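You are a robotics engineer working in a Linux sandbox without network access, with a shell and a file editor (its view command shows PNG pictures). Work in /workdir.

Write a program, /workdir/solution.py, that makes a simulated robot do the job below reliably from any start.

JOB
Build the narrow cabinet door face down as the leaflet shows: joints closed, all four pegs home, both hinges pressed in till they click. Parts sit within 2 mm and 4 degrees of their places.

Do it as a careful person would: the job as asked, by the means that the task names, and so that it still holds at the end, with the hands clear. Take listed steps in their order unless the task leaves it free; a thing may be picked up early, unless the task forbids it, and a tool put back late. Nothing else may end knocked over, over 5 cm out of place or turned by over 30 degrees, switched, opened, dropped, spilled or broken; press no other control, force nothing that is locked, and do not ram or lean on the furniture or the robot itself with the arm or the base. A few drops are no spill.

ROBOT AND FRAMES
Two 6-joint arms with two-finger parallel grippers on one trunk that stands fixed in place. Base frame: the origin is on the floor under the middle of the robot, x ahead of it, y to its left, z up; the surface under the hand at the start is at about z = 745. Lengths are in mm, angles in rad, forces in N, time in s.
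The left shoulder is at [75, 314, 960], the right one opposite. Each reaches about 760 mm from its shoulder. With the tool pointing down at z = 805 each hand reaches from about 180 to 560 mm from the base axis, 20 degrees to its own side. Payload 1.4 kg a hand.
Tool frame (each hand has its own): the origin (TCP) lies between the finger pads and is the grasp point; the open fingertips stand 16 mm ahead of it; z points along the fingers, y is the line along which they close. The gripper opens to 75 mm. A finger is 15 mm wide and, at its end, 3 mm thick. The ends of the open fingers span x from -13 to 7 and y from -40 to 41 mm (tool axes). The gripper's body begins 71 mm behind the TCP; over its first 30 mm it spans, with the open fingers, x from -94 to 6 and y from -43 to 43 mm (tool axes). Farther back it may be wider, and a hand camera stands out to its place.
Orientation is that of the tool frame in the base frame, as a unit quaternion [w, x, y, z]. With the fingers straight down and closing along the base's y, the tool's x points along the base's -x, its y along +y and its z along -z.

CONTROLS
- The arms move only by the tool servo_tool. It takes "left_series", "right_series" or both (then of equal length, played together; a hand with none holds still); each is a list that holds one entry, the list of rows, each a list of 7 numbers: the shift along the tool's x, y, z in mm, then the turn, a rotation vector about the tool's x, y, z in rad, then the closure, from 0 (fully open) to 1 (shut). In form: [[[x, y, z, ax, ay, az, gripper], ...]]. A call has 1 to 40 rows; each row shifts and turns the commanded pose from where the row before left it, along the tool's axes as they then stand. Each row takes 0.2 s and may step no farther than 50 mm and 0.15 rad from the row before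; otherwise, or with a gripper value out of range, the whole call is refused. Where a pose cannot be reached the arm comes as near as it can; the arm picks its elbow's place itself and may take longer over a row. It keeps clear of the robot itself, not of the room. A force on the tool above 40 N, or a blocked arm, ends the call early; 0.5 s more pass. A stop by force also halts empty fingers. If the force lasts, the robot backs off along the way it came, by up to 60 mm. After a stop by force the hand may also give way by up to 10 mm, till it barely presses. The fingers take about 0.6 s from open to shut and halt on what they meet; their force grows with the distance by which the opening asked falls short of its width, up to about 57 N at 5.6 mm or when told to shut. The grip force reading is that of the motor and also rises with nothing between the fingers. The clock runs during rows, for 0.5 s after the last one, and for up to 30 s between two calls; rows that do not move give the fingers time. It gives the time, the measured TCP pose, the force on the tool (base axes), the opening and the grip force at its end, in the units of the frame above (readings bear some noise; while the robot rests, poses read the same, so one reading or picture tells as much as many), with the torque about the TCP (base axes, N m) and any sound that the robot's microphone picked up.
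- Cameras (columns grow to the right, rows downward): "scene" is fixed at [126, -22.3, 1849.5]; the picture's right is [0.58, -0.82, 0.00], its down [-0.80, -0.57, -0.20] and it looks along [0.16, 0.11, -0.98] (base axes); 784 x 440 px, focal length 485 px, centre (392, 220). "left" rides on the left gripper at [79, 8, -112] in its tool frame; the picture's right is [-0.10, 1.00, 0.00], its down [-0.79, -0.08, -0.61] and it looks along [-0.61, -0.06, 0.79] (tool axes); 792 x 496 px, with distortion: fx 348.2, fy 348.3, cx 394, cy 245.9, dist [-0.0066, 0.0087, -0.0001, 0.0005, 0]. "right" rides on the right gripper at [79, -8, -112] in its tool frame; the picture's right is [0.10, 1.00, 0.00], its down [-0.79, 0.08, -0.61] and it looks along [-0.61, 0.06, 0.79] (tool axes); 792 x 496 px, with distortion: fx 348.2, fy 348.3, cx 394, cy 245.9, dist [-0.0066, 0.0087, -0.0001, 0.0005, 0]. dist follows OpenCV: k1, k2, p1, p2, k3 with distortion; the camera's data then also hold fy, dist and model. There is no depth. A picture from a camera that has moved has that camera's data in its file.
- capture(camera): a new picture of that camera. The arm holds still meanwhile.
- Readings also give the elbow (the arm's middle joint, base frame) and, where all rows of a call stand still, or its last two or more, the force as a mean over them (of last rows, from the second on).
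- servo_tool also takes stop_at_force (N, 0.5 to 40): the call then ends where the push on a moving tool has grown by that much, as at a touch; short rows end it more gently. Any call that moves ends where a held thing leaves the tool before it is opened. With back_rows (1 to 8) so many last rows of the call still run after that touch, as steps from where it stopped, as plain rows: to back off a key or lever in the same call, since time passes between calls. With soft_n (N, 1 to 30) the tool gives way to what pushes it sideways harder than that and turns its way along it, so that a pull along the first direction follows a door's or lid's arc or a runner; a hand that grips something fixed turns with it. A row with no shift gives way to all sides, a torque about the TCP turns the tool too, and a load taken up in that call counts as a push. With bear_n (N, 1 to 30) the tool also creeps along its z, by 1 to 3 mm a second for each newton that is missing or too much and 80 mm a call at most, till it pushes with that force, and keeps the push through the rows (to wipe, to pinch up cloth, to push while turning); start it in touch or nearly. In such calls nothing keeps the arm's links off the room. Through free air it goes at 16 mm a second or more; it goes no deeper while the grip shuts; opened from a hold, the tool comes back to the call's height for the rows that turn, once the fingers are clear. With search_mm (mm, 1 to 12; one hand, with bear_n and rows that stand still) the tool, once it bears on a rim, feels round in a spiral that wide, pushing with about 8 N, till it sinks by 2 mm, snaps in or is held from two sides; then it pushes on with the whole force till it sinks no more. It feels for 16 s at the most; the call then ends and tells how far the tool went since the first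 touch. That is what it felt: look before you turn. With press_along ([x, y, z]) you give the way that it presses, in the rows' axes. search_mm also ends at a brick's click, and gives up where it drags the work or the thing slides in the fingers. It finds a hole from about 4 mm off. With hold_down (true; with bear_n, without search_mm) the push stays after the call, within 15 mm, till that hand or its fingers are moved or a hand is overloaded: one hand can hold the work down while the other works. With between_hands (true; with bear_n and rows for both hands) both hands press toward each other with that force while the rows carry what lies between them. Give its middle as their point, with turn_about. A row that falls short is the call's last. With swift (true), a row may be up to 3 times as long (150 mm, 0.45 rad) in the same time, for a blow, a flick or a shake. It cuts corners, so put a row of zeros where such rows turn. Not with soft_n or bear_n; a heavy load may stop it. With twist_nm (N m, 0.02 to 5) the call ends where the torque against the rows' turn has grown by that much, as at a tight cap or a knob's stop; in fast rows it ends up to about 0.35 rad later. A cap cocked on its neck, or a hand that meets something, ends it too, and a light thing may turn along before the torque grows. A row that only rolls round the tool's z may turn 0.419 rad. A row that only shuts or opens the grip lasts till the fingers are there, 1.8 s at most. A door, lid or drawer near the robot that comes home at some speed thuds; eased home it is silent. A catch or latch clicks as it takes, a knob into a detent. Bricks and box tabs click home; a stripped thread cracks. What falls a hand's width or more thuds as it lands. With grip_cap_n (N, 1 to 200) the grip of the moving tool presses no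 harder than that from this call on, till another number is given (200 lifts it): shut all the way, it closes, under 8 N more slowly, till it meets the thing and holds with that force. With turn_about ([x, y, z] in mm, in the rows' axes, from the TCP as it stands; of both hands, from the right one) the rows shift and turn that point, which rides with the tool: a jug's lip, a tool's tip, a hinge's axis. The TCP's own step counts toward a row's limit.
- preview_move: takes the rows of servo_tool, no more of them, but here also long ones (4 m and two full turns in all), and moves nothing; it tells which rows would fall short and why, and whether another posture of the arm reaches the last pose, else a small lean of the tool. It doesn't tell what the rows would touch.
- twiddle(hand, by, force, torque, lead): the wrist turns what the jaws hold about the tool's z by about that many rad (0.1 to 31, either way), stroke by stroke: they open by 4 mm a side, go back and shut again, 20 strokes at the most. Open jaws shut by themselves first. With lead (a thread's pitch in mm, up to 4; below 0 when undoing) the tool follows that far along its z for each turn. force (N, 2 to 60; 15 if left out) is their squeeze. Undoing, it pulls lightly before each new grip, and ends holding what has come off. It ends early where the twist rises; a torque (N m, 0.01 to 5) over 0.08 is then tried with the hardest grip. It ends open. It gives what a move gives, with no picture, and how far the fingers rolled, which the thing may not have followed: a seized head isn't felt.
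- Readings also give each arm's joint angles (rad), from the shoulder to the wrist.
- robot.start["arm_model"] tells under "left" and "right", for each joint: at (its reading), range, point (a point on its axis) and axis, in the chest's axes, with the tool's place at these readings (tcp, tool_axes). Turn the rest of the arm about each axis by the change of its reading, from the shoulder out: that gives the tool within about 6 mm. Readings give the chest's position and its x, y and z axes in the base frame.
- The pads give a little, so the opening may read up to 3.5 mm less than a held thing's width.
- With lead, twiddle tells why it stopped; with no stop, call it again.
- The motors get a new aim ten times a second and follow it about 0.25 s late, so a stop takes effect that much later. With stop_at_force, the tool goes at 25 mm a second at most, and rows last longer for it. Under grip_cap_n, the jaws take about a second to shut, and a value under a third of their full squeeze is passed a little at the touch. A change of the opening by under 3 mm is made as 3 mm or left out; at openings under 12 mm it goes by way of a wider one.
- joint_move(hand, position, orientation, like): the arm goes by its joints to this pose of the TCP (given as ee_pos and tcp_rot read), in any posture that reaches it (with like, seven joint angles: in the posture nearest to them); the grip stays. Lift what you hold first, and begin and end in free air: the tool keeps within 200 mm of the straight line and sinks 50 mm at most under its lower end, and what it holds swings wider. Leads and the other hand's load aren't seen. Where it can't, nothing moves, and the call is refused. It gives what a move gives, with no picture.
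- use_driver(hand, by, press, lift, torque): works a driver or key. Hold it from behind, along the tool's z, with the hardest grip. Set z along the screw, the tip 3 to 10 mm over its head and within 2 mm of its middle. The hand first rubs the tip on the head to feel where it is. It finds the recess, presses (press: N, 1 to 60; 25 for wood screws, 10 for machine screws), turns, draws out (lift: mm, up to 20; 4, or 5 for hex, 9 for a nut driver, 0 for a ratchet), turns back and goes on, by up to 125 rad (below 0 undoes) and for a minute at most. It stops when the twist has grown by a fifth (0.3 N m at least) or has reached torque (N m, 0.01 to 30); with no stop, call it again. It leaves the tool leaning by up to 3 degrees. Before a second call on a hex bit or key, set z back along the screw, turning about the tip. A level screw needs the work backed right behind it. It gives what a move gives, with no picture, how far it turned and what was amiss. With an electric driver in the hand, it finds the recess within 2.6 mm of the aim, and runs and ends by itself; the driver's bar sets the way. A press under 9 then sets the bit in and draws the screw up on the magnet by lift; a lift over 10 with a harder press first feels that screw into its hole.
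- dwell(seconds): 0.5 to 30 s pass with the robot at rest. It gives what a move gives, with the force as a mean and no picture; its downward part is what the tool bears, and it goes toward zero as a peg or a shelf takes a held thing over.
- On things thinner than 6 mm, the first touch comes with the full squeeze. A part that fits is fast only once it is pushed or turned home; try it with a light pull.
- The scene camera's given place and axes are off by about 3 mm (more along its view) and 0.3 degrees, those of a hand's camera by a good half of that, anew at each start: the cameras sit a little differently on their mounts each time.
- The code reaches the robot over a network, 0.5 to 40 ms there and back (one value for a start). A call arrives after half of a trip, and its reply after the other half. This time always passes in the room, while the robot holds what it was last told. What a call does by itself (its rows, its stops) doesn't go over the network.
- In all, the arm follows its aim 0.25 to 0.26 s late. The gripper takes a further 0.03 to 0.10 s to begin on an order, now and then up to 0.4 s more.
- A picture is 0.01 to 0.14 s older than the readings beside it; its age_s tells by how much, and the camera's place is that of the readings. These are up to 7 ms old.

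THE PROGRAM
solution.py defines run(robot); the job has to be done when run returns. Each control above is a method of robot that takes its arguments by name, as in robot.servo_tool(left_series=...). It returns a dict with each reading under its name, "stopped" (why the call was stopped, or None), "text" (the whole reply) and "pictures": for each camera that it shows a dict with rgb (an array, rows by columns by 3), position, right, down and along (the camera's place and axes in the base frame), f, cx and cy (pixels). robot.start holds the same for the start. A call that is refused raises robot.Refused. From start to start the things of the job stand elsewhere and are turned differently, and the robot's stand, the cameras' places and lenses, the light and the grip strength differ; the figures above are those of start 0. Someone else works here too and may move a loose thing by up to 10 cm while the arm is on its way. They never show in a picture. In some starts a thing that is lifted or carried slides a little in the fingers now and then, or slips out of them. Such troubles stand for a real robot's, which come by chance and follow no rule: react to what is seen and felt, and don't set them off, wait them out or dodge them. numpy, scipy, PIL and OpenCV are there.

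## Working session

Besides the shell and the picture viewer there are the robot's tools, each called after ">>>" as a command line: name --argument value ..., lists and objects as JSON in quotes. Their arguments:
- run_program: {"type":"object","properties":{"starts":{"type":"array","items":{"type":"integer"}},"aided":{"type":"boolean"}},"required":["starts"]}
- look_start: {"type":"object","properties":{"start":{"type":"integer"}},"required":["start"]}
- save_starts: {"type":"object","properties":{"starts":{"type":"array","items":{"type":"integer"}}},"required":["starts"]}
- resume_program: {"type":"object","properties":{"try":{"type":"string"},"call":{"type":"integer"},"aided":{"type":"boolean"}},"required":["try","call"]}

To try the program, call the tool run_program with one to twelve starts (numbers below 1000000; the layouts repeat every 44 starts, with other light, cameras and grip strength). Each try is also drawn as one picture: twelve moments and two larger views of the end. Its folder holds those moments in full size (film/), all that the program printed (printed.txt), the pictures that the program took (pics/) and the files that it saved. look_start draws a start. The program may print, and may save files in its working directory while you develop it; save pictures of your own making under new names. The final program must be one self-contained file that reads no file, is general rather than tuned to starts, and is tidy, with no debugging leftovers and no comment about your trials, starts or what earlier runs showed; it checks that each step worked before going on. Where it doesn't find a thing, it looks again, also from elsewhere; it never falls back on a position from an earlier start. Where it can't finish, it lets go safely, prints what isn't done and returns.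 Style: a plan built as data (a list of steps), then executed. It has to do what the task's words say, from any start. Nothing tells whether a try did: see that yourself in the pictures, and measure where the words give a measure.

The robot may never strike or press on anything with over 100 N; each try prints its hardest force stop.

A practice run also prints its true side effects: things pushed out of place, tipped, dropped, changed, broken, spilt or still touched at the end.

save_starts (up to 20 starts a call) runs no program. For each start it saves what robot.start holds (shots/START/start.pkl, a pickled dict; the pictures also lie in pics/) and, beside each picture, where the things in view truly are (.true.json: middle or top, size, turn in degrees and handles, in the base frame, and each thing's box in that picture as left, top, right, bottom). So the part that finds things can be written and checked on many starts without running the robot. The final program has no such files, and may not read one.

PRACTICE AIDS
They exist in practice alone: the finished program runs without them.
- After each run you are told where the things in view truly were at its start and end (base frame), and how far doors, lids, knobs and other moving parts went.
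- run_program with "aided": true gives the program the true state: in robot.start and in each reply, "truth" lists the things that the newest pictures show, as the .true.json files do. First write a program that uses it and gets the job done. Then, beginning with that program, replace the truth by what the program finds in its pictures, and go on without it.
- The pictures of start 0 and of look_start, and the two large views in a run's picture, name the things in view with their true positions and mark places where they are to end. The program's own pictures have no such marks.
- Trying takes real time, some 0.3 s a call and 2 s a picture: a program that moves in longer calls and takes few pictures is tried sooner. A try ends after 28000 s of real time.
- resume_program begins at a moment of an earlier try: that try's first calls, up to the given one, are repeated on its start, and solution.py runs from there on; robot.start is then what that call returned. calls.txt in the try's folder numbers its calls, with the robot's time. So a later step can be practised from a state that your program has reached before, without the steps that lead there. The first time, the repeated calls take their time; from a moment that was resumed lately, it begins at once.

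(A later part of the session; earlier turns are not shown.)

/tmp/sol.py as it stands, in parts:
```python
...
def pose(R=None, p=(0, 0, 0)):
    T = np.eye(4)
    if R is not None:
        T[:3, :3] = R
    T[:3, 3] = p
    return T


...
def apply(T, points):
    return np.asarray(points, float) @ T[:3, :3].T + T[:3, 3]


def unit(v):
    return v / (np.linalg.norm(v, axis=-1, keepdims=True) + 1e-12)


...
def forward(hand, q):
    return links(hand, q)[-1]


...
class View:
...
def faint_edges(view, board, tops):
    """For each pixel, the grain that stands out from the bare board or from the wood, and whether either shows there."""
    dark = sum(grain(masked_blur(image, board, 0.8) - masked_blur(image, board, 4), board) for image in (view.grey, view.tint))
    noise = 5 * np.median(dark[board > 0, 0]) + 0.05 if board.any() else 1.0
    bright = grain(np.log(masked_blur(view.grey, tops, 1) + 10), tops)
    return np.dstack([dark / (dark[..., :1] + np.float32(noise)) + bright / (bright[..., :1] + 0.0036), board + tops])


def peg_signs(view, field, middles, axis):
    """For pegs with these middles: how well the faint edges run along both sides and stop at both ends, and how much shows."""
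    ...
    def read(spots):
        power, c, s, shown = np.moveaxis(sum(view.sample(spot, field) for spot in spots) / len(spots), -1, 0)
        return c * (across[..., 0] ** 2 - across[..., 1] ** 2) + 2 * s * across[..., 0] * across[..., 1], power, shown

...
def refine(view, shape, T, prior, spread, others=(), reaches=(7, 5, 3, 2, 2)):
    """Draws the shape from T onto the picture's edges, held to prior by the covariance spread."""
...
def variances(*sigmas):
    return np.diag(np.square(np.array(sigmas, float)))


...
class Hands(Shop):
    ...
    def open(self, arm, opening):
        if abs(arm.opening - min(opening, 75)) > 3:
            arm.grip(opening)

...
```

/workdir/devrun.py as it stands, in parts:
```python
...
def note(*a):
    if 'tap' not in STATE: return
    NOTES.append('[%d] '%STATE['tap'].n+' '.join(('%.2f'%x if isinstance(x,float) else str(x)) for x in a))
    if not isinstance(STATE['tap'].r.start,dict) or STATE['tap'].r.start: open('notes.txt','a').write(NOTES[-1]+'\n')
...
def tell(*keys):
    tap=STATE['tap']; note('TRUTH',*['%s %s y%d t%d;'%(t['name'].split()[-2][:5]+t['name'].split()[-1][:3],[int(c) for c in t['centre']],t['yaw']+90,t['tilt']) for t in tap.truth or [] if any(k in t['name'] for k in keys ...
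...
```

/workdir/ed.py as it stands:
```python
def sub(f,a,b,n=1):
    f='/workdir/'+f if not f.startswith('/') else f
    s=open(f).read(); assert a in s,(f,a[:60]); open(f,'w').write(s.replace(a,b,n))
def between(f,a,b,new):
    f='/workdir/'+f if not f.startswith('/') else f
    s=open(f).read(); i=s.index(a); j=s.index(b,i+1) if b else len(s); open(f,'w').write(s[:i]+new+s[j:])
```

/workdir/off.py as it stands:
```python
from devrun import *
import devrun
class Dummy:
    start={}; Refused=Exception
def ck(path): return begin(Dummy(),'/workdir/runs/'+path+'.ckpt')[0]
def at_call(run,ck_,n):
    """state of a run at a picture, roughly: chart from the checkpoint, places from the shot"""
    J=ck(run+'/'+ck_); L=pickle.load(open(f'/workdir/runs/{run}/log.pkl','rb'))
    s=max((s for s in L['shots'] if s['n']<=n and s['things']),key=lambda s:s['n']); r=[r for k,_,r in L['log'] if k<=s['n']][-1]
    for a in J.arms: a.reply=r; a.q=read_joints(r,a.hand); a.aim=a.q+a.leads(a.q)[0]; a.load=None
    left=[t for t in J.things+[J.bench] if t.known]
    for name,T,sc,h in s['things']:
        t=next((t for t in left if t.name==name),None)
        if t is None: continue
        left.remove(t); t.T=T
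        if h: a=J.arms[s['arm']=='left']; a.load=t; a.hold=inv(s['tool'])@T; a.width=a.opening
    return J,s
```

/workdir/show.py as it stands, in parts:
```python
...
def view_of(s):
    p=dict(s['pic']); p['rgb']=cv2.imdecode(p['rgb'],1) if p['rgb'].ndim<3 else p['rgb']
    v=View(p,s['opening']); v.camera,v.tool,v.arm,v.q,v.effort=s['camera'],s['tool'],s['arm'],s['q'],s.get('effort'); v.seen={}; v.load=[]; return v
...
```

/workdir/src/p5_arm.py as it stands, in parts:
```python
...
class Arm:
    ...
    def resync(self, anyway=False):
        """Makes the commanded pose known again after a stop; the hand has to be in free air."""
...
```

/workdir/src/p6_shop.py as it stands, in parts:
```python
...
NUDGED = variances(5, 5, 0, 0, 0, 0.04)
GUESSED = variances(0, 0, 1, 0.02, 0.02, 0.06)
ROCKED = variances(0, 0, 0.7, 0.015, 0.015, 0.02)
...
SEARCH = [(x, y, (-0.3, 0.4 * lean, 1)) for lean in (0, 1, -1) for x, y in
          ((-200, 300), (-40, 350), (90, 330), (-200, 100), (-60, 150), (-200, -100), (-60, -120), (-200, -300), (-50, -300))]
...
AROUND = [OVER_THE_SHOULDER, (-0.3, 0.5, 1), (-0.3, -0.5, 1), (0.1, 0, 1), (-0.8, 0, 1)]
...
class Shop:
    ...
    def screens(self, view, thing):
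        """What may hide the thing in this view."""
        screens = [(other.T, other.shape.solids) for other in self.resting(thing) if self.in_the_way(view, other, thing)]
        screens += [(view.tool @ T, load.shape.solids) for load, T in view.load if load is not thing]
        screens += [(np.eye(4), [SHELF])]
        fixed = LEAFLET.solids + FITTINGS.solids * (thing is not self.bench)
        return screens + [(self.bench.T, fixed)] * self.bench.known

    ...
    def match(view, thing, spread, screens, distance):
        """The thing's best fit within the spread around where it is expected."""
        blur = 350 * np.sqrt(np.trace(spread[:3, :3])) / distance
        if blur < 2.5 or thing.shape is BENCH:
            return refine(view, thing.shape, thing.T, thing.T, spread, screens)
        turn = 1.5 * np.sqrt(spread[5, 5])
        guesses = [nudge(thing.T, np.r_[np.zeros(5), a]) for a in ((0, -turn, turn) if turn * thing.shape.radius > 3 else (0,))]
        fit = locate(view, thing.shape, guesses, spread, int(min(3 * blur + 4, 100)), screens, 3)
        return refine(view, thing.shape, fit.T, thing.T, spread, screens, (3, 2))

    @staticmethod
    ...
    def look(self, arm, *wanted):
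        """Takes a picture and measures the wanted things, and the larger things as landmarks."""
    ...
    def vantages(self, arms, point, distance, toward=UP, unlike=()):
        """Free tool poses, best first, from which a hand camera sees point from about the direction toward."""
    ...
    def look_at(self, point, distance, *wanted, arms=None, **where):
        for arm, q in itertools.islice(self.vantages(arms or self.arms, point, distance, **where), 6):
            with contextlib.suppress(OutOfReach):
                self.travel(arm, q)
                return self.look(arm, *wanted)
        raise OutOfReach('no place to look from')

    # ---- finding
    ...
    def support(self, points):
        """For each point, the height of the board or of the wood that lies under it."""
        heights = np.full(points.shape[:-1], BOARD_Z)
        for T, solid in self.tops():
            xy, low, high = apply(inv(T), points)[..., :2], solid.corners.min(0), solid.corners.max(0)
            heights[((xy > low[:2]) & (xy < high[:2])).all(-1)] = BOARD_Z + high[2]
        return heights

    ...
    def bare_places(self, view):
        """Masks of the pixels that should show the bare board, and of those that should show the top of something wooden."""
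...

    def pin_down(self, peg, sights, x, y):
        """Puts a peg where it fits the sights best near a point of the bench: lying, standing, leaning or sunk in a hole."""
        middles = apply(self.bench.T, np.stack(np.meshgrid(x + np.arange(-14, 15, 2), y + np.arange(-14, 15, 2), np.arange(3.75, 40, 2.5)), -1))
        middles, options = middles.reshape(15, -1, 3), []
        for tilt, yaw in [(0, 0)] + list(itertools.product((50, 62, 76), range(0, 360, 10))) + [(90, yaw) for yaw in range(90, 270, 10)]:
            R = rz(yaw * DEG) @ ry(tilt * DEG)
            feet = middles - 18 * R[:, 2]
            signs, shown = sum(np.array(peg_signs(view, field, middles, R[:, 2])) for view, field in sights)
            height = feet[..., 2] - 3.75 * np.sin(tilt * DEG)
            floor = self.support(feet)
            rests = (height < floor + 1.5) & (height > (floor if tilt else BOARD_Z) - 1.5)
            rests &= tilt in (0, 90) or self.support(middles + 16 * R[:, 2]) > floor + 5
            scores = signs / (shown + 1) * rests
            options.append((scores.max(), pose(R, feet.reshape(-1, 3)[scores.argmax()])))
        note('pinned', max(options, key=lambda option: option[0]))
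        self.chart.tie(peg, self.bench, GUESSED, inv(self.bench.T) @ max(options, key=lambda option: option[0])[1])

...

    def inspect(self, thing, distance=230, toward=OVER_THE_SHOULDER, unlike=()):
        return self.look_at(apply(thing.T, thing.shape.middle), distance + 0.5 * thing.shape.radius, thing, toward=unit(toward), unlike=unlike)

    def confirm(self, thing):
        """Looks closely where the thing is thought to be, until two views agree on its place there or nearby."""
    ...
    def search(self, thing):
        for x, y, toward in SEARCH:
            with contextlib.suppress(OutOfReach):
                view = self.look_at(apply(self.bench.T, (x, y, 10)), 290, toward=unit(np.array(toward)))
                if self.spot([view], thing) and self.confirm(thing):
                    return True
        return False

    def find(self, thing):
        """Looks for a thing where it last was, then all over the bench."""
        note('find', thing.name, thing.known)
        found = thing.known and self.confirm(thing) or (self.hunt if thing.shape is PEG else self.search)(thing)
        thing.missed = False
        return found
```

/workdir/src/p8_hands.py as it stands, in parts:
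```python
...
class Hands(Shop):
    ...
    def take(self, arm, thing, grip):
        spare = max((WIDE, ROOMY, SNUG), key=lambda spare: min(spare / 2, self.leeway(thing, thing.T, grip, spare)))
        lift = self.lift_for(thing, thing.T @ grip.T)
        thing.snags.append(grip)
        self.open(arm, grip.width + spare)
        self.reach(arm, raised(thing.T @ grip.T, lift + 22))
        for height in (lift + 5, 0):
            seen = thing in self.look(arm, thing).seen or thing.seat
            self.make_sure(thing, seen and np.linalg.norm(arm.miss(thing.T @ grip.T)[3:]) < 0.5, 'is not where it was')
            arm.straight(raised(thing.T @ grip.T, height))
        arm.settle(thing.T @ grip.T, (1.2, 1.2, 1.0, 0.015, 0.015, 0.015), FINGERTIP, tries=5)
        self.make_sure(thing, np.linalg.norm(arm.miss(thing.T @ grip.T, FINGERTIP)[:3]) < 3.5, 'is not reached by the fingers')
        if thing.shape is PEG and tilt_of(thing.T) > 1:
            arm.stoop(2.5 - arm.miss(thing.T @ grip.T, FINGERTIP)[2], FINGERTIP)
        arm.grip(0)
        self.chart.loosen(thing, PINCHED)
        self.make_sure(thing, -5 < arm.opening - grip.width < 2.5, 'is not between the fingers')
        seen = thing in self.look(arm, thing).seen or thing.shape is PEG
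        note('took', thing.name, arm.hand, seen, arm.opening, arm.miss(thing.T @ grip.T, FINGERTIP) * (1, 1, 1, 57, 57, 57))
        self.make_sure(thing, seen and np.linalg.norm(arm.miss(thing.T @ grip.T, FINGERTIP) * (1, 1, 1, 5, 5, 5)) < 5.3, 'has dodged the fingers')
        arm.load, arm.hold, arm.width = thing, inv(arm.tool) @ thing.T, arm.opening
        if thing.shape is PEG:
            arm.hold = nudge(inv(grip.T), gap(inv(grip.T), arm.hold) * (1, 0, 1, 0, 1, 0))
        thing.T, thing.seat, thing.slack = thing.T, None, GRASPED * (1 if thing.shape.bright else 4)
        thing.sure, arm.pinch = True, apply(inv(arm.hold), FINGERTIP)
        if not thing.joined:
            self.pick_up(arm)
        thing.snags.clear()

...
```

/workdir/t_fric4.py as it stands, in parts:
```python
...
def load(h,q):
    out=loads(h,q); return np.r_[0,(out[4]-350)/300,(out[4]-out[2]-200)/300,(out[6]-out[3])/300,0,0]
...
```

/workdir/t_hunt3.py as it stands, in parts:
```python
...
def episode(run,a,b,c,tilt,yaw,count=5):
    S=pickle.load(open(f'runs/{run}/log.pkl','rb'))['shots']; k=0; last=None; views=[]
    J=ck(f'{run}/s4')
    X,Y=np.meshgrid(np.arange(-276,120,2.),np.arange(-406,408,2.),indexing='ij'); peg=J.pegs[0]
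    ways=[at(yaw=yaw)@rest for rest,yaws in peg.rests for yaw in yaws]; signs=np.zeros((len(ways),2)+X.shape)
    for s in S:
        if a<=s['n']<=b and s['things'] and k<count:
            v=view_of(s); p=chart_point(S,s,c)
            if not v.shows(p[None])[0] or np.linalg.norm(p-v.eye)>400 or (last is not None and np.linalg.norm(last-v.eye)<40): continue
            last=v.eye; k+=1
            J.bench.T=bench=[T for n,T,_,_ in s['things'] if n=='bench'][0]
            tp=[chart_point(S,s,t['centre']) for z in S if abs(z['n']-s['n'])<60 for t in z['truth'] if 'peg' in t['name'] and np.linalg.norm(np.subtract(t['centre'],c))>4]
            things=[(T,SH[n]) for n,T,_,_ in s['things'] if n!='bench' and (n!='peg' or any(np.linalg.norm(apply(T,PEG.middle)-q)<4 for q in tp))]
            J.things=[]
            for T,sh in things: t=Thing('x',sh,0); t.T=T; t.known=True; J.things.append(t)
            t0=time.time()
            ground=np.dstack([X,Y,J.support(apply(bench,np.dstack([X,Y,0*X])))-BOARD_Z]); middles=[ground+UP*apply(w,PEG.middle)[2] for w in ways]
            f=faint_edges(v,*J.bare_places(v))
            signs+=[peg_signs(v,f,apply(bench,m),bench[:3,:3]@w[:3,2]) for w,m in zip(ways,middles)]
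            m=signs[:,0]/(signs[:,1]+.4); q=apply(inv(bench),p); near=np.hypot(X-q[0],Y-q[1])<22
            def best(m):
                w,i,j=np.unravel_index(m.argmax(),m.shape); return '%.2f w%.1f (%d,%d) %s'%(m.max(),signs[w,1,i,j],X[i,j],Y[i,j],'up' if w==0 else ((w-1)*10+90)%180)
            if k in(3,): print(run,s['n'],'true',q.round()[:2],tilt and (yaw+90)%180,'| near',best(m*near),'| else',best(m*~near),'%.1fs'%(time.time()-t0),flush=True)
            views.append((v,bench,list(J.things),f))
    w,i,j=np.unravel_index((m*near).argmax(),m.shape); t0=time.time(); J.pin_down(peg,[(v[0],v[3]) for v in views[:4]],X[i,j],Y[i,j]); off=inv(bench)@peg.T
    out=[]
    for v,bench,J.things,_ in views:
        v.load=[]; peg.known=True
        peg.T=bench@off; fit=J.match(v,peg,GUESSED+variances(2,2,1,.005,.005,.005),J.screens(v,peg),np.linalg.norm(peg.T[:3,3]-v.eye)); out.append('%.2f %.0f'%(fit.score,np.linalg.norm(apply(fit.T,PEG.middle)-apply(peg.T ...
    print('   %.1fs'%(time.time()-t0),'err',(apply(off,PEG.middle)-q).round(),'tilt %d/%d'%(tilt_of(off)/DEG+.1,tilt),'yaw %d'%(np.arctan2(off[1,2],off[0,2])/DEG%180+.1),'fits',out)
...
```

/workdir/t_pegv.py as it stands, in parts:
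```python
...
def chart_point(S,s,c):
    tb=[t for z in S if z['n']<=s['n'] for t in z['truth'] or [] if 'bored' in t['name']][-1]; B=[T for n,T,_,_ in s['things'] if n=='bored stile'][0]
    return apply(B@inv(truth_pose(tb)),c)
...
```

```bash
cd /workdir; python3 - <<'EOF'
from ed import sub,between
between('src/p6_shop.py','    def pin_down(','    def inspect(','''    def pin_down(self, sights, x, y):
        """The best score and place of a peg near a point of the bench: lying, standing, leaning or sunk in a hole."""
        steps = np.arange(-14, 15, 2)
        middles = apply(self.bench.T, np.stack(np.meshgrid(x + steps, y + steps, np.arange(3.75, 40, 2.5)), -1)).reshape(len(steps), -1, 3)
        options = []
        for tilt, yaw in [(0, 0), *itertools.product((50, 62, 76), range(0, 360, 10)), *itertools.product([90], range(90, 270, 10))]:
            R = rz(yaw * DEG) @ ry(tilt * DEG)
            feet = middles - 18 * R[:, 2]
            height, floor = feet[..., 2] - 3.75 * np.sin(tilt * DEG), self.support(feet)
            rests = (height < floor + 1.5) & (height > (floor if tilt else BOARD_Z) - 1.5)
            rests &= tilt in (0, 90) or self.support(middles + 16 * R[:, 2]) > floor + 5
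            signs, shown = sum(np.array(peg_signs(view, field, middles, R[:, 2])) for view, field in sights)
            scores = signs / (shown + 1) * rests
            options.append((scores.max(), pose(R, feet.reshape(-1, 3)[scores.argmax()])))
        return max(options, key=lambda option: option[0])

    def hunt(self, peg):
        """A peg has the board's colour: adds up its faint signs over many views, and looks closely wherever they gather."""
        X, Y = np.meshgrid(np.arange(-276, 120, 2.0), np.arange(-406, 408, 2.0), indexing='ij')
        ground = np.dstack([X, Y, self.support(apply(self.bench.T, np.dstack([X, Y, 0 * X]))) - BOARD_Z])
        axes = [(at(yaw=yaw) @ rest)[:3, 2] for rest, yaws in peg.rests for yaw in yaws]
        signs, sights, stops = np.zeros((len(axes), 2) + X.shape, np.float32), collections.deque(maxlen=3), SEARCH[::-1]

        def sight(x, y, toward):
            with contextlib.suppress(OutOfReach):
                view = self.look_at(apply(self.bench.T, (x, y, 10)), 260, toward=unit(np.array(toward)), unlike=[v for v, _ in sights])
                sights.append((view, faint_edges(view, *self.bare_places(view))))
                for axis, sums in zip(axes, signs):
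                    sums += peg_signs(*sights[-1], apply(self.bench.T, ground + UP * (3.75 + 14.25 * axis[2])), self.bench.T[:3, :3] @ axis)

        spot, peg.known = apply(inv(self.bench.T) @ peg.T, PEG.middle)[:2], False
        for _ in range(10):
            for toward in AROUND[:3]:
                sight(*spot, toward)
            score, T = self.pin_down(sights, *spot) if sights else (0, None)
            note('hunt', spot, score, T is None or (inv(self.bench.T) @ T)[:3, 2:].T)
            tell('peg')
            if score > 0.2:
                self.chart.tie(peg, self.bench, GUESSED, inv(self.bench.T) @ T)
                if self.confirm(peg):
                    return True
            signs[:, 0, np.hypot(X - spot[0], Y - spot[1]) < 10] = 0
            while (scores := (signs[:, 0] / (signs[:, 1] + 0.4)).max(0)).max() < 0.31:
                if not stops:
                    return False
                sight(*stops.pop())
            spot = X.flat[scores.argmax()], Y.flat[scores.argmax()]
        return False

''')
sub('src/p6_shop.py','''        found = thing.known and self.confirm(thing) or (self.hunt if thing.shape is PEG else self.search)(thing)
''','''        if thing.shape is PEG:
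            found = thing.joined and self.confirm(thing) or self.hunt(thing)
        else:
            found = thing.known and self.confirm(thing) or self.search(thing)
''')
s=open('t_hunt3.py').read()
s=s.replace("J.pin_down(peg,[(v[0],v[3]) for v in views[:4]],X[i,j],Y[i,j]); off=inv(bench)@peg.T","sc,T=J.pin_down([(v[0],v[3]) for v in views[:3]],X[i,j],Y[i,j]); off=inv(bench)@T; others=[J.pin_down([(v[0],v[3]) for v in views[:3]],X[i,j]+a,Y[i,j]+b)[0] for a,b in ((-50,0),(0,-60))]")
s=s.replace("'err',","'score %.2f (%.2f %.2f)'%(sc,*others),'err',").replace("if k in(3,): print","if 0: print")
open('t_hunt3.py','w').write(s)
EOF
python3 --version; python3 t_hunt3.py 0
```

```text
Python 3.13.15
   3.7s score 0.42 (0.07 0.04) err [1. 1. 1.] tilt 0/0 yaw 43 fits ['0.65 1', '0.43 2', '0.85 0', '0.67 1', '0.72 0']
   3.6s score 0.40 (0.04 0.04) err [0. 2. 1.] tilt 0/0 yaw 83 fits ['0.60 1', '0.65 0', '0.61 1']
   3.5s score 0.54 (0.06 0.10) err [ 4. -1. -0.] tilt 90/90 yaw 19 fits ['0.00 0', '0.52 2', '0.58 1', '0.70 3', '0.55 2']
   3.6s score 0.54 (0.07 0.04) err [ 2.  0. -0.] tilt 90/90 yaw 20 fits ['0.61 1', '0.58 1', '0.56 1', '0.78 0', '0.63 1']
   3.8s score 0.47 (0.04 0.05) err [-4. -2.  0.] tilt 90/90 yaw 90 fits ['0.75 1', '0.85 3', '0.71 1', '0.80 1', '0.61 1']
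   3.5s score 0.32 (0.05 0.03) err [1. 2. 1.] tilt 0/0 yaw 54 fits ['0.72 2', '0.77 1', '0.74 1', '0.77 1', '0.87 1']
   3.6s score 0.32 (0.05 0.04) err [-0. -0.  0.] tilt 90/90 yaw 170 fits ['0.51 1', '0.54 1', '0.54 1', '0.51 1', '0.51 1']
   3.5s score 0.73 (0.05 0.03) err [ 1. -1. -0.] tilt 90/90 yaw 29 fits ['0.66 1', '0.89 0', '0.57 1']
   2.8s score 0.16 (0.04 0.13) err [ -3. -28. -13.] tilt 90/0 yaw 68 fits ['0.37 1', '0.33 0']
   3.4s score 0.55 (0.04 0.04) err [ 1. -0.  1.] tilt 0/0 yaw 152 fits ['0.77 1', '0.72 1', '0.66 0', '0.66 1']
   3.6s score 0.33 (0.05 0.04) err [0. 1. 1.] tilt 0/0 yaw 151 fits ['0.69 0', '0.72 0', '0.72 1', '0.69 0', '0.71 0']
   3.5s score 0.59 (0.03 0.04) err [3. 4. 0.] tilt 62/120 yaw 90 fits ['0.64 2', '0.65 2', '0.58 2', '0.37 3', '0.71 3']
   3.5s score 0.31 (0.03 0.10) err [-2.  0.  1.] tilt 0/0 yaw 88 fits ['0.94 1', '0.96 1', '0.97 1', '0.84 1', '0.96 1']
   3.5s score 0.24 (0.07 0.11) err [-0. -0.  3.] tilt 0/0 yaw 101 fits ['0.95 1', '0.80 0', '0.87 1', '0.90 1', '0.82 0']
   3.5s score 0.37 (0.03 0.07) err [ 4. -1.  3.] tilt 50/117 yaw 10 fits ['0.43 1', '0.55 3', '0.43 0', '0.46 1', '0.55 2']
   3.5s score 0.61 (0.03 0.04) err [2. 3. 0.] tilt 62/117 yaw 179 fits ['0.79 3', '0.83 3', '0.70 2', '0.79 3', '0.67 2']
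   3.5s score 0.65 (0.09 0.04) err [-1. -1. -4.] tilt 0/0 yaw 9 fits ['0.97 3', '0.73 1', '0.86 1', '0.97 3', '0.72 2']
   3.3s score 0.13 (0.06 0.15) err [-12.   2.   5.] tilt 76/90 yaw 119 fits ['0.00 0', '0.00 0', '0.00 0', '0.00 0', '0.00 0']
```

```bash
cd /workdir; sed -i 's/if score > 0.2:/if score > 0.18:/' src/p6_shop.py; cat > t_c.py <<'EOF'
from t_pegv import *
run='044_start304'; S=pickle.load(open(f'runs/{run}/log.pkl','rb'))['shots']
for n in (317,319,321,371,373):
    J,s=at_call(run,'s4',n); v=view_of(s); v.load=[]; v.arm=s['arm']; v.q=s['q']; v.effort=s['effort']; v.seen={}
    p=chart_point(S,s,(518,197,772)); peg=min(J.pegs,key=lambda t:np.linalg.norm(apply(t.T,PEG.middle)-p))
    print(n,(apply(peg.T,PEG.middle)-p).round(1),[ (x[2]) for x in s['things'] if x[0]=='peg'])
    for sp in (GUESSED+variances(2,2,1,.005,.005,.005),GUESSED+NUDGED,GUESSED+3*NUDGED):
        fit=J.match(v,peg,sp+FIT_NOISE,J.screens(v,peg),np.linalg.norm(peg.T[:3,3]-v.eye)); print('   %.2f %.2f %.2f'%(fit.score,fit.trust,fit.shown),fit.count,(apply(fit.T,PEG.middle)-p).round(1))
EOF
python3 t_c.py; python3 show.py 044_start304 317 319 -c 2
```

```text
317 [ 2.3  0.8 -0.1] [None, None, None, None]
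   0.73 0.67 1.00 54 [ 1.6  0.9 -0.2]
   0.38 0.35 0.85 46 [-0.5 16.4 -0.1]
   0.38 0.39 0.80 43 [ 1.9 19.5 -0. ]
319 [ 2.3  0.8 -0.1] [None, None, None, None]
   0.78 0.74 1.00 54 [ 1.   0.1 -0.1]
   0.78 0.74 1.00 54 [ 1.   0.1 -0.1]
   0.46 0.28 1.00 54 [ 7.3  4.1 -0.1]
321 [ 2.3  0.8 -0.1] [None, None, None, None]
   0.71 0.67 1.00 62 [ 0.7  1.3 -0.3]
   0.72 0.70 1.00 62 [ 0.4  1.  -0.1]
   0.43 0.37 1.00 62 [7.1 6.5 0. ]
371 [-3.5 -0.8 -0.1] [np.float64(0.5675775757298694), None, None, None]
   0.59 0.64 1.00 54 [-3.8 -0.8 -0.2]
   0.59 0.67 1.00 54 [-4.  -0.8 -0.2]
   0.43 0.34 0.81 44 [-5.5 19.7 -0.1]
373 [ 1.1  0.1 -0.2] [np.float64(0.7386264122078307), None, None, None]
   0.74 0.65 1.00 54 [ 1.2  0.1 -0.1]
   0.36 0.28 1.00 54 [ 5.   3.6 -0.2]
   0.44 0.38 1.00 54 [ 2.   8.2 -0.2]
```

View /workdir/v/a.png

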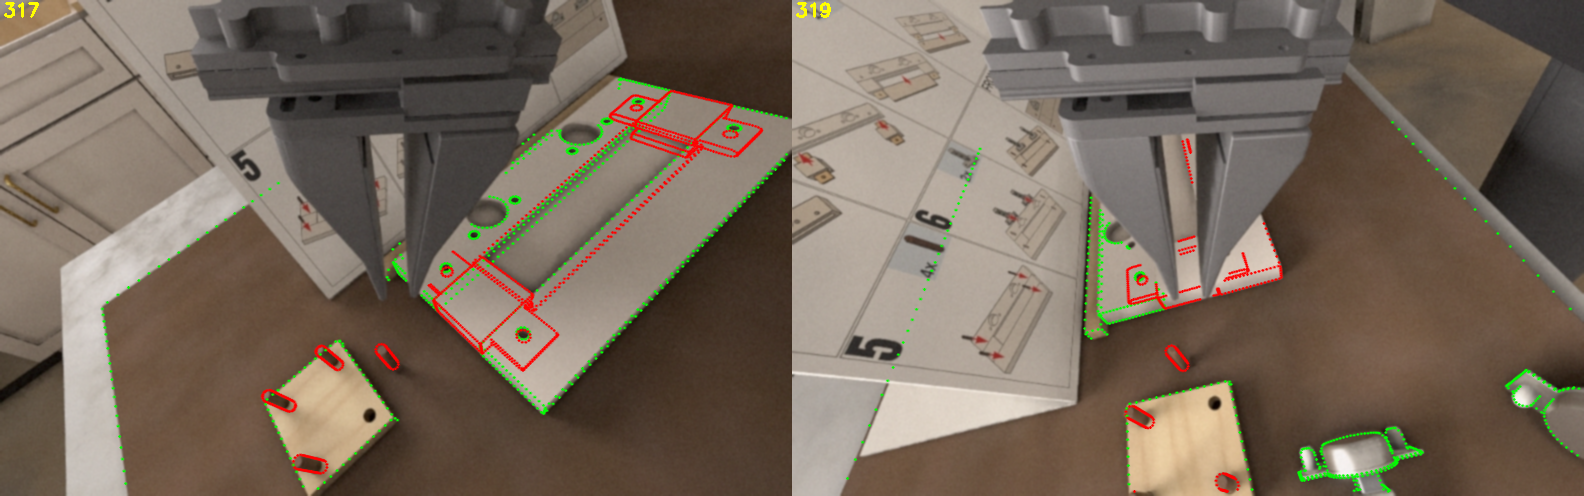

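```bash
cd /workdir; python3 - <<'EOF'
from ed import sub,between
sub('src/p6_shop.py','''        return refine(view, thing.shape, fit.T, thing.T, spread, screens, (3, 2))
''','''        if thing.shape is PEG:
            fit = max(fit, refine(view, PEG, thing.T, thing.T, spread, screens), key=lambda fit: fit.score)
        return refine(view, thing.shape, fit.T, thing.T, spread, screens, (3, 2))
''')
sub('src/p6_shop.py','''                if self.confirm(peg):
                    return True
            signs''','''                if any(peg in self.inspect(peg, 200, np.array(toward)).seen for toward in AROUND[:3]):
                    return True
            signs''')
sub('src/p6_shop.py','GUESSED = variances(0, 0, 1, 0.02, 0.02, 0.06)','GUESSED = variances(2, 2, 1, 0.04, 0.04, 0.06)')
sub('src/p6_shop.py','''        spot, peg.known = apply(inv(self.bench.T) @ peg.T, PEG.middle)[:2], False
        for _ in range(10):
''','''        spot = apply(inv(self.bench.T) @ peg.T, PEG.middle)[:2]
        for _ in range(10):
            peg.known = False
''')
sub('src/p6_shop.py','''inv(self.bench.T) @ T)
                if any(peg''','''inv(self.bench.T) @ T)
                peg.known = True
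                if any(peg''')
sub('src/p6_shop.py','''                    return True
            signs[:, 0''','''                    return True
                peg.known = False
            signs[:, 0''')
sub('src/p6_shop.py','''        spot = apply(inv(self.bench.T) @ peg.T, PEG.middle)[:2]
        for _ in range(10):
            peg.known = False
''','''        spot, peg.known = apply(inv(self.bench.T) @ peg.T, PEG.middle)[:2], False
        for _ in range(10):
''')
EOF
python3 t_c.py; grep -n "out of reach" -B3 runs/044_start302/notes.txt | cut -c1-200 | head -30; grep -c . runs/044_start303/notes.txt; grep -e PASSED -e END runs/044_start303/notes.txt | tail -3; cat src/p5*.py
```

```text
317 [ 2.3  0.8 -0.1] [None, None, None, None]
   0.76 0.74 1.00 54 [ 1.   0.9 -0.2]
   0.74 0.72 1.00 54 [ 0.6  0.9 -0.1]
   0.74 0.71 1.00 54 [ 0.5  0.9 -0. ]
319 [ 2.3  0.8 -0.1] [None, None, None, None]
   0.78 0.74 1.00 54 [ 1.   0.1 -0. ]
   0.78 0.75 1.00 54 [ 1.   0.1 -0. ]
   0.78 0.75 1.00 54 [ 1.   0.1 -0. ]
321 [ 2.3  0.8 -0.1] [None, None, None, None]
   0.71 0.67 1.00 62 [ 0.6  1.2 -0.2]
   0.73 0.71 1.00 62 [ 0.3  1.  -0.1]
   0.74 0.74 1.00 62 [ 0.2  0.8 -0. ]
371 [-3.5 -0.8 -0.1] [np.float64(0.5675775757298694), None, None, None]
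   0.60 0.49 1.00 54 [-3.5  0.8 -0.1]
   0.59 0.69 1.00 54 [-4.1 -0.9 -0.2]
   0.62 0.70 1.00 54 [-4.1 -0.9 -0.2]
373 [ 1.1  0.1 -0.2] [np.float64(0.7386264122078307), None, None, None]
   0.75 0.66 1.00 54 [ 1.2  0.1 -0.1]
   0.75 0.66 1.00 54 [ 1.2  0.1 -0.1]
   0.75 0.66 1.00 54 [ 1.2  0.1 -0.2]
188-[375] TRUTH walnupeg [509, 238, 772] y0 t0; walnupeg [509, 193, 772] y0 t0; walnupeg [559, 238, 772] y0 t0; walnupeg [559, 193, 772] y-37 t0;
189-[379] hunt 0.29 1.10 [30.   70.   22.75] 17
190-[379] TRUTH walnupeg [509, 238, 772] y0 t0; walnupeg [509, 193, 772] y0 t0; walnupeg [559, 238, 772] y0 t0; walnupeg [559, 193, 772] y-37 t0;
191:[380] SETBACK the left arm was stopped: the pose is out of reach 
--
218-[413] TRUTH walnupeg [509, 238, 772] y0 t0; walnupeg [509, 193, 772] y0 t0; walnupeg [559, 238, 772] y0 t0; walnupeg [559, 193, 772] y-37 t0;
219-[417] hunt 0.31 1.03 [30.   62.   22.75] 17
220-[417] TRUTH walnupeg [509, 238, 772] y0 t0; walnupeg [509, 193, 772] y0 t0; walnupeg [559, 238, 772] y0 t0; walnupeg [559, 193, 772] y-37 t0;
221:[418] SETBACK the left arm was stopped: the pose is out of reach 
--
248-[451] TRUTH walnupeg [509, 238, 772] y0 t0; walnupeg [509, 193, 772] y0 t0; walnupeg [559, 238, 772] y0 t0; walnupeg [559, 193, 772] y-37 t0;
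249-[455] hunt 0.30 1.04 [30.   62.   22.75] 17
250-[455] TRUTH walnupeg [509, 238, 772] y0 t0; walnupeg [509, 193, 772] y0 t0; walnupeg [559, 238, 772] y0 t0; walnupeg [559, 193, 772] y-37 t0;
251:[456] SETBACK the left arm was stopped: the pose is out of reach 
--
286-[502] TRUTH walnupeg [509, 238, 772] y0 t0; walnupeg [509, 193, 772] y0 t0; walnupeg [559, 238, 772] y0 t0; walnupeg [559, 193, 772] y-37 t0;
287-[506] hunt 0.26 1.68 [34.   56.   17.75] 3
288-[506] TRUTH walnupeg [509, 238, 772] y0 t0; walnupeg [509, 193, 772] y0 t0; walnupeg [559, 238, 772] y0 t0; walnupeg [559, 193, 772] y-37 t0;
289:[507] SETBACK the left arm was stopped: the pose is out of reach 
--
326-[553] TRUTH walnupeg [509, 238, 772] y0 t0; walnupeg [509, 193, 772] y0 t0; walnupeg [559, 238, 772] y0 t0; walnupeg [559, 193, 772] y-37 t0;
327-[557] hunt 0.27 1.94 [34.   56.   17.75] 3
328-[557] TRUTH walnupeg [509, 238, 772] y0 t0; walnupeg [509, 193, 772] y0 t0; walnupeg [559, 238, 772] y0 t0; walnupeg [559, 193, 772] y-37 t0;
329:[558] SETBACK the left arm was stopped: the pose is out of reach 
575
[955] PASSED right hinge
[1012] PASSED panel centred
[1014] END [] time 2099.30 cpu 377.93
from p4_chart import *
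# ---------------------------------------------------------------- driving one arm

LEADS = np.array([(-0.9, 6.1), (-3.1, 21.6), (-2.5, 14.4), (0.3, 13.2), (0, 14.8), (-0.7, 13.5)]) / 1000
LEADS_PER_LOAD = np.array([(0, 0), (-7.9, 20.3), (-5.3, 6.6), (-3, 6), (0, 0), (0, 0)]) / 1000
LEAD_SPREAD = np.array([variances(0.003, 0.002)] * 6)
SCATTER = np.array([0.0015, 0.003, 0.0045, 0.002, 0.0013, 0.002])
PITCHING = np.array([0, 1, 1, 1, 0, 0], bool)
SUBSETS = [np.array(bits, bool) for bits in itertools.product((0, 1), repeat=6)]


class Arm:
    """Moves a soft arm by its joints' aims, which are set ahead of the goal by the friction and by the force wanted."""

    def __init__(self, robot, hand, chart):
        self.robot, self.hand, self.chart = robot, hand, chart
        self.reply = robot.start
        self.q = read_joints(self.reply, hand)
        self.aim, self.strain = self.q.copy(), np.zeros(6)
        self.learnt, self.unsure = np.zeros((6, 2)), LEAD_SPREAD.copy()
        self.closure, self.load, self.hold, self.pinch, self.width = 0.0, None, np.eye(4), np.zeros(3), 0.0
        self.in_step, self.heard = True, ''

    def leads(self, q):
        """Each joint's bias and friction: it comes to rest behind its aim by the one, plus or minus the other."""
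        bias, friction = (LEADS + LEADS_PER_LOAD * loads(self.hand, q)[:, None] + self.learnt).T
        return bias, np.maximum(friction, 0.003)

    @property
    def effort(self):
        """Which way each joint was last driven against its friction, and how far it is strained beyond that."""
        bias, friction = self.leads(self.q)
        lead = self.aim - self.q - bias
        way = np.clip((lead - self.strain) / friction, -1, 1)
        return np.array([way, lead - friction * way])

    @property
    def give(self):
        """How far the true joints lie from their readings by play and flex."""
        errors = self.chart.errors[self.hand]
        return (np.array([errors[PLAY], errors[FLEX]]) * self.effort).sum(0)

    @property
    def tool(self):
        return self.chart.tool(self.hand, self.q, self.effort)

    @property
    def opening(self):
        return self.reply[self.hand + '_opening']

    @property
    def holds(self):
        """Whether the fingers stand as far apart as they did on the load."""
        return self.load is not None and self.opening > self.width - 2.5

    @property
    def clicked(self):
        return 'snap' in self.heard or 'click' in self.heard

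    @property
    def force(self):
        """What the tool presses with."""
        return -np.array(self.reply.get(self.hand + '_mean force', self.reply[self.hand + '_ft_force']))

    def presses(self, times=1.0):
        """Whether the force is so many times more than friction and a load can account for."""
        return abs(self.force[2]) > 3.5 * times or np.linalg.norm(self.force[:2]) > 5.5 * times

    def joints(self, T, margin=0.06):
        """The joints for the true tool pose T, or None where that leaves too little room to press and correct."""
        q = self.chart.joints(self.hand, T)
        if q is None or q[2] < 0.5 or (q < JOINT_LOW + margin).any() or (q > JOINT_HIGH - margin).any():
            return None
        return q

    def take_in(self, reply):
        q = read_joints(reply, self.hand)
        self.chart.travelled(self.hand, np.linalg.norm(q - self.q))
        self.reply, self.q = reply, q
        self.heard += str(reply.get('heard') or '')
        if self.load:
            self.load.T = self.tool @ self.hold

    def send(self, aims, rest=2, pace=35.0, **options):
        """Plays the aims as rows; returns whether all of them ran."""
        rows, here = [], forward(self.hand, self.aim)
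        for aim in aims:
            start, aim = self.aim, np.clip(aim, JOINT_LOW + 0.005, JOINT_HIGH - 0.005)
            move = gap(here, forward(self.hand, aim))
            count = int(max(np.linalg.norm(move[:3]) / pace, np.linalg.norm(move[3:]) / 0.11, abs(aim - start).max() / 0.15)) + 1
            for k in range(1, count + 1):
                there = forward(self.hand, start + (aim - start) * k / count)
                step = inv(here) @ there
                rows.append([*map(float, step[:3, 3]), *map(float, rotvec(step)), self.closure])
                here = there
            self.aim = aim
        rows += [[0.0] * 6 + [self.closure]] * rest
        for first in range(0, len(rows), 40):
            self.take_in(self.robot.servo_tool(**{self.hand + '_series': [rows[first:first + 40]]}, **options))
            if self.reply['stopped'] or 'out of reach' in self.reply['text']:
                self.lose_aim()
                return False
        return True

    def lose_aim(self):
        self.aim, self.in_step = self.q.copy(), False
        self.strain, self.learnt = np.zeros(6), np.zeros((6, 2))

    def resync(self, anyway=False):
        """Makes the commanded pose known again after a stop; the hand has to be in free air."""
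        if self.in_step and not anyway:
            return
        T = forward(self.hand, self.q)
        x, y, z, w = Rotation.from_matrix(T[:3, :3]).as_quat()
        aim = self.q.copy()
        try:
            self.take_in(self.robot.joint_move(hand=self.hand, position=T[:3, 3].tolist(), orientation=[w, x, y, z],
                                               like=self.reply[self.hand + '_joint angles']))
        except self.robot.Refused:
            return
        self.aim, self.in_step = aim, True
        self.strain, self.learnt = np.zeros(6), np.zeros((6, 2))

    def grip(self, opening, rest=4):
        self.closure = float(np.clip(1 - opening / 75, 0, 1))
        self.send([], rest)

    def strain_for(self, force, point):
        """How far the aims have to lead for the tool to press with force at a point of the tool frame."""
        return self.rates(point)[:3].T @ np.array(force, float) / 1000 / STIFFNESS

    def follow(self, path, force=(0, 0, 0), point=(0, 0, 0), free=True, rest=2, pace=35.0, calm=False):
        """Runs along a list of joint positions, pressing with force; in free air it learns the friction.

        With calm, the pitching joints that are not to move are left to their friction, so that no jitter shifts them.
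        """
        play, spring = self.chart.errors[self.hand][PLAY], 1 - self.chart.errors[self.hand][FLEX]
        before, last, way = self.q.copy(), self.q + self.give, np.zeros(6)
        old, aims, (bias, friction) = self.strain, [], self.leads(self.q)
        aim = self.q + bias + np.clip(self.aim - spring * old - self.q - bias, -friction, friction) * ~(PITCHING & calm)
        self.strain = self.strain_for(force, point) + (self.strain_for(UP * self.load.weight, self.hold[:3, 3]) if self.load else 0)
        for k, q in enumerate(path):
            moves = abs(q - last) > 0.0012
            way, last = np.where(moves, np.sign(q - last), way), np.where(moves, q, last)
            bias, friction = self.leads(q)
            aim = np.where(moves, q + (friction - play) * way + bias, aim)
            aims.append(aim + spring * (old + (self.strain - old) * min(1, (k + 1) / min(len(path), 4))))
        if not self.send(aims, rest, pace):
            reason = self.reply['stopped'] or 'the pose is out of reach'
            raise (Setback if 'left the tool' in reason else Blocked)('the %s arm was stopped: %s' % (self.hand, reason))
        trace(self, way, before, free)
        if free and self.presses(2.2):
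            raise Setback('the %s hand has met something' % self.hand)
        if free and not self.presses():
            self.learn(way, self.q - before)

    def learn(self, way, moved):
        """A Kalman filter for each joint's bias and friction, fed with how far it has come to rest behind its aim."""
        kept = np.exp(-3 * np.linalg.norm(moved) - 0.08)
        self.learnt *= (kept if self.in_step else 1, kept)
        self.unsure = kept ** 2 * self.unsure + (1 - kept ** 2) * LEAD_SPREAD * (1 if self.in_step else 4, 1)
        bias, friction = self.leads(self.q)
        miss = np.clip(self.aim - self.strain - self.q - bias - friction * way, -0.015, 0.015)
        H = np.c_[np.ones(6), way] * ((way != 0) & ((abs(moved) > 0.002) | (miss * way > 0)))[:, None]
        PH = np.einsum('jab,jb->ja', self.unsure, H)
        gain = PH / ((PH * H).sum(1) + 0.003 ** 2)[:, None]
        self.unsure -= gain[:, :, None] * PH[:, None]
        self.learnt += gain * miss[:, None]

    def line(self, T, start=None, step=8.0):
        """The joint positions along the straight way to the true tool pose T."""
        start = self.tool if start is None else start
        move = gap(start, T)
        count = int(max(np.linalg.norm(move[:3]) / step, np.linalg.norm(move[3:]) / (0.005 * step))) + 1
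        path = [self.joints(nudge(start, move * k / count), 0.01) for k in range(1, count + 1)]
        if any(q is None for q in path):
            raise OutOfReach('the %s arm cannot reach that far' % self.hand)
        return path

    def straight(self, T, step=8.0, **how):
        self.follow(self.line(T, step=step), **how)

    def press(self, force, point):
        """Bears down with force from where the tool stands; a soft arm that does so may count as blocked."""
        with contextlib.suppress(Blocked):
            self.follow([self.q + self.give] * 4, -UP * force, point, free=False, rest=3)

    def ease(self, way, back=0.6):
        """Stops pressing along way."""
        self.straight(at(*-back * way) @ self.tool, free=False, pace=12.0)
        self.unburden()

    def unburden(self):
        """Draws the aims back till the tool hardly presses, so that nothing jumps when it comes free."""
        for again in range(7):
            if not self.presses(1.3):
                return
            if again:
                self.learnt[:, 0] -= 0.8 * self.strain_for(self.force, (0, 0, 0))
                self.in_step = False
            self.strain = np.zeros(6)
            self.send([self.q + self.leads(self.q)[0]], pace=12.0)

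    def miss(self, T, point=(0, 0, 0)):
        tool = self.tool
        return np.r_[apply(T, point) - apply(tool, point), rotvec(T[:3, :3] @ tool[:3, :3].T)]

    def rates(self, point):
        """How a point of the tool moves with each joint."""
        return jacobian(self.hand, self.q + self.chart.errors[self.hand][OFFSETS], point)

    def fall(self, point):
        """How a point of the tool moves for each mm that the shoulder alone lowers it."""
        return self.rates(point)[:3, 1] / -self.rates(point)[2, 1]

    def stoop(self, drop, point):
        """Lowers a point of the tool gently by the shoulder alone, so that it stays on a known arc."""
        floor = apply(self.tool, point)[2] - min(drop, 10)
        for extra in (0, 2, 5):
            left = apply(self.tool, point)[2] - floor
            if left > 0.8 and not self.presses(1.3):
                self.follow([self.q + self.give + np.eye(6)[1] * (left + extra) / -self.rates(point)[2, 1]], free=False, pace=4.0, calm=True)

    def astray(self, T, tolerance, point, way=UP):
        """The miss in tolerances, and the weights that give it; the first two are taken across way."""
        weights = np.eye(6)
        weights[:2, 2] = -way[:2] / way[2]
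        weights /= np.array(tolerance, float)[:, None]
        return weights @ self.miss(T, point), weights

    def settle(self, T, tolerance, point=(0, 0, 0), way=UP, tries=7, **how):
        """Corrects until a point of the tool is within tolerance of its place, by as few and as fine joints as will do."""
        for k in range(tries):
            miss, weights = self.astray(T, tolerance, point, way)
            if abs(miss).max() <= 1 + 0.2 * k:
                return
            if (abs(miss) > np.maximum(1, np.repeat((4, 0.04), 3) / tolerance)).any():
                self.straight(T, point=point, **how)
                continue
            J = weights @ self.rates(point)
            scatter = SCATTER / np.where(PITCHING, max(np.sin(self.q[2] - 0.24), 0.2), 1)
            options = []
            for used in SUBSETS[1:]:
                A = J[:, used]
                step = np.zeros(6)
                step[used] = np.linalg.solve(A.T @ A + 100 * np.eye(used.sum()), A.T @ miss)
                step /= max(1, abs(step).max() / 0.04)
                options.append((np.sum((miss - J @ step) ** 2) + 0.3 * np.sum((A * scatter[used]) ** 2), step))
            step = min(options, key=lambda option: option[0])[1]
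            self.follow([self.q + self.give + step], point=point, pace=6.0, calm=True, **how)
```

```bash
cd /workdir; grep -l "pose is out of reach" runs/04*/notes.txt runs/03[5-9]*/notes.txt runs/04*/printed.txt; grep -n "class .*Setback\|class Setback" -A2 src/p1*.py; cat > t_oor.py <<'EOF'
from off import *
J=ck('044_start302/s4'); print(JOINT_LOW,JOINT_HIGH, J.bench.T[:3,3])
for x,y,t in SEARCH[:5]:
    for arm,q in itertools.islice(J.vantages(J.arms,apply(J.bench.T,(x,y,10)),260,toward=unit(np.array(t))),2): print(x,y,arm.hand,q,forward(arm.hand,q)[:3,3])
EOF
python3 t_oor.py
```

```text
runs/044_start302/notes.txt
runs/044_start302/printed.txt
17:class Setback(Exception):
18-    """An attempt did not work; the step may be tried again."""
19-
--
21:class Blocked(Setback):
22-    """A move was stopped by what the hand has met."""
23-
--
25:class OutOfReach(Setback):
26-    """A move was not begun, because the arm has no way there."""
27-
[-2.58 -1.53  0.04 -1.53 -1.53 -2.06] [3.02 2.06 3.05 1.53 1.53 2.06] [545.61 -46.91 753.95]
-200 300 left [ 0.18  0.24  1.9   0.97  0.01 -0.04] [342.92 253.48 895.03]
-200 300 left [0.14 0.24 1.89 0.97 0.01 0.28] [344.27 248.48 894.93]
-40 350 left [ 0.01  0.89  0.87  1.34  0.02 -0.04] [503.93 302.03 895.76]
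-40 350 left [ 0.03  0.87  0.91  1.32  0.02 -0.37] [503.66 307.31 896.04]
90 330 left [ 0.34  0.91  1.11  0.85  0.55 -1.62] [600.78 240.36 886.92]
90 330 left [-0.28  0.97  0.98  0.92 -0.53  1.51] [609.87 332.92 885.66]
-200 100 right [ 0.87  0.93  0.79  1.35 -0.02  0.66] [337.29  73.66 897.9 ]
-200 100 right [ 0.85  0.89  0.86  1.32 -0.02  0.99] [339.73  79.08 898.63]
-60 150 right [ 0.59  0.97  0.84  0.99 -0.27  1.63] [483.44  86.79 901.42]
-60 150 right [ 1.07  0.95  1.02  0.87  0.52 -1.58] [428.04 116.71 887.38]
```

```bash
cd /workdir; python3 - <<'EOF'
from ed import sub,between
sub('src/p5_arm.py','''            reason = self.reply['stopped'] or 'the pose is out of reach'
            raise (Setback if 'left the tool' in reason else Blocked)('the %s arm was stopped: %s' % (self.hand, reason))
''','''            reason = self.reply['stopped'] or 'the pose is out of reach'
            note('stopped', self.reply['text'][:300])
            trouble = Setback if 'left the tool' in reason else Blocked if self.reply['stopped'] or not free else OutOfReach
            raise trouble('the %s arm was stopped: %s' % (self.hand, reason))
''')
sub('src/p1_geometry.py','"""A move was not begun, because the arm has no way there."""','"""The arm has no way to where it was to go."""')
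sub('src/p6_shop.py','''                return self.look(arm, *wanted)
        raise OutOfReach''','''                return self.look(arm, *wanted)
            arm.resync()
        raise OutOfReach''')
EOF
grep -v -e shove runs/044_start309/notes.txt | cut -c1-200 | sed -n '8,32p'
```

```text
[44] confirm hinge 0 0.36
[44] PASSED bored stile against the fence
[44] ckpt s0 call 44
[44] STEP left rail 0 225.55
[49] fetch rail right 18.78 False [-253.29 -213.65    0.58] 0.39 grip [ 0.    4.12 31.33] [-0.   -0.34 -0.94]
[61] took rail right True 46.80 [-0.38 -0.27 -1.05 -0.04  0.08  0.05]
[64] SETBACK the right arm was stopped: stopped in row 4 (right hand): the held thing left the tool; the commanded pose is now the measured one 
[68] find rail True
[70] confirm rail 0 0.42
[70] STEP left rail 1 224.48
[77] fetch rail left 18.49 False [-237.24 -212.73    0.23] 0.00 grip [-0.   -0.85 30.41] [ 0.  0. -1.]
[83] SETBACK the rail is not where it was 
[85] find rail True
[87] confirm rail 0 0.14
[87] STEP left rail 2 225.19
[96] fetch rail left 22.49 False [-237.69 -213.38    0.21] 0.00 grip [-0.   -0.85 30.41] [ 0.  0. -1.]
[101] SETBACK the rail is not where it was 
[103] find rail True
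[105] confirm rail 0 0.16
[105] STEP left rail 3 224.88
[114] fetch rail right 23.66 False [-237.71 -213.28    0.23] 0.01 grip [ 0.    4.12 31.33] [-0.   -0.34 -0.94]
[125] took rail right True 46.80 [ 0.24  0.    0.4   0.01 -0.13  0.13]
[135] fetch rail left 0.90 True [-130.88 -119.53   -0.01] 0.04 grip [-3.    0.   19.68] [ 0.17  0.   -0.98]
[147] took rail left True 51.10 [-0.43 -0.93 -0.37 -0.29 -0.32  0.14]
[175] depth [ 0.34  0.49 -0.11 -0.    0.   -0.  ]
```

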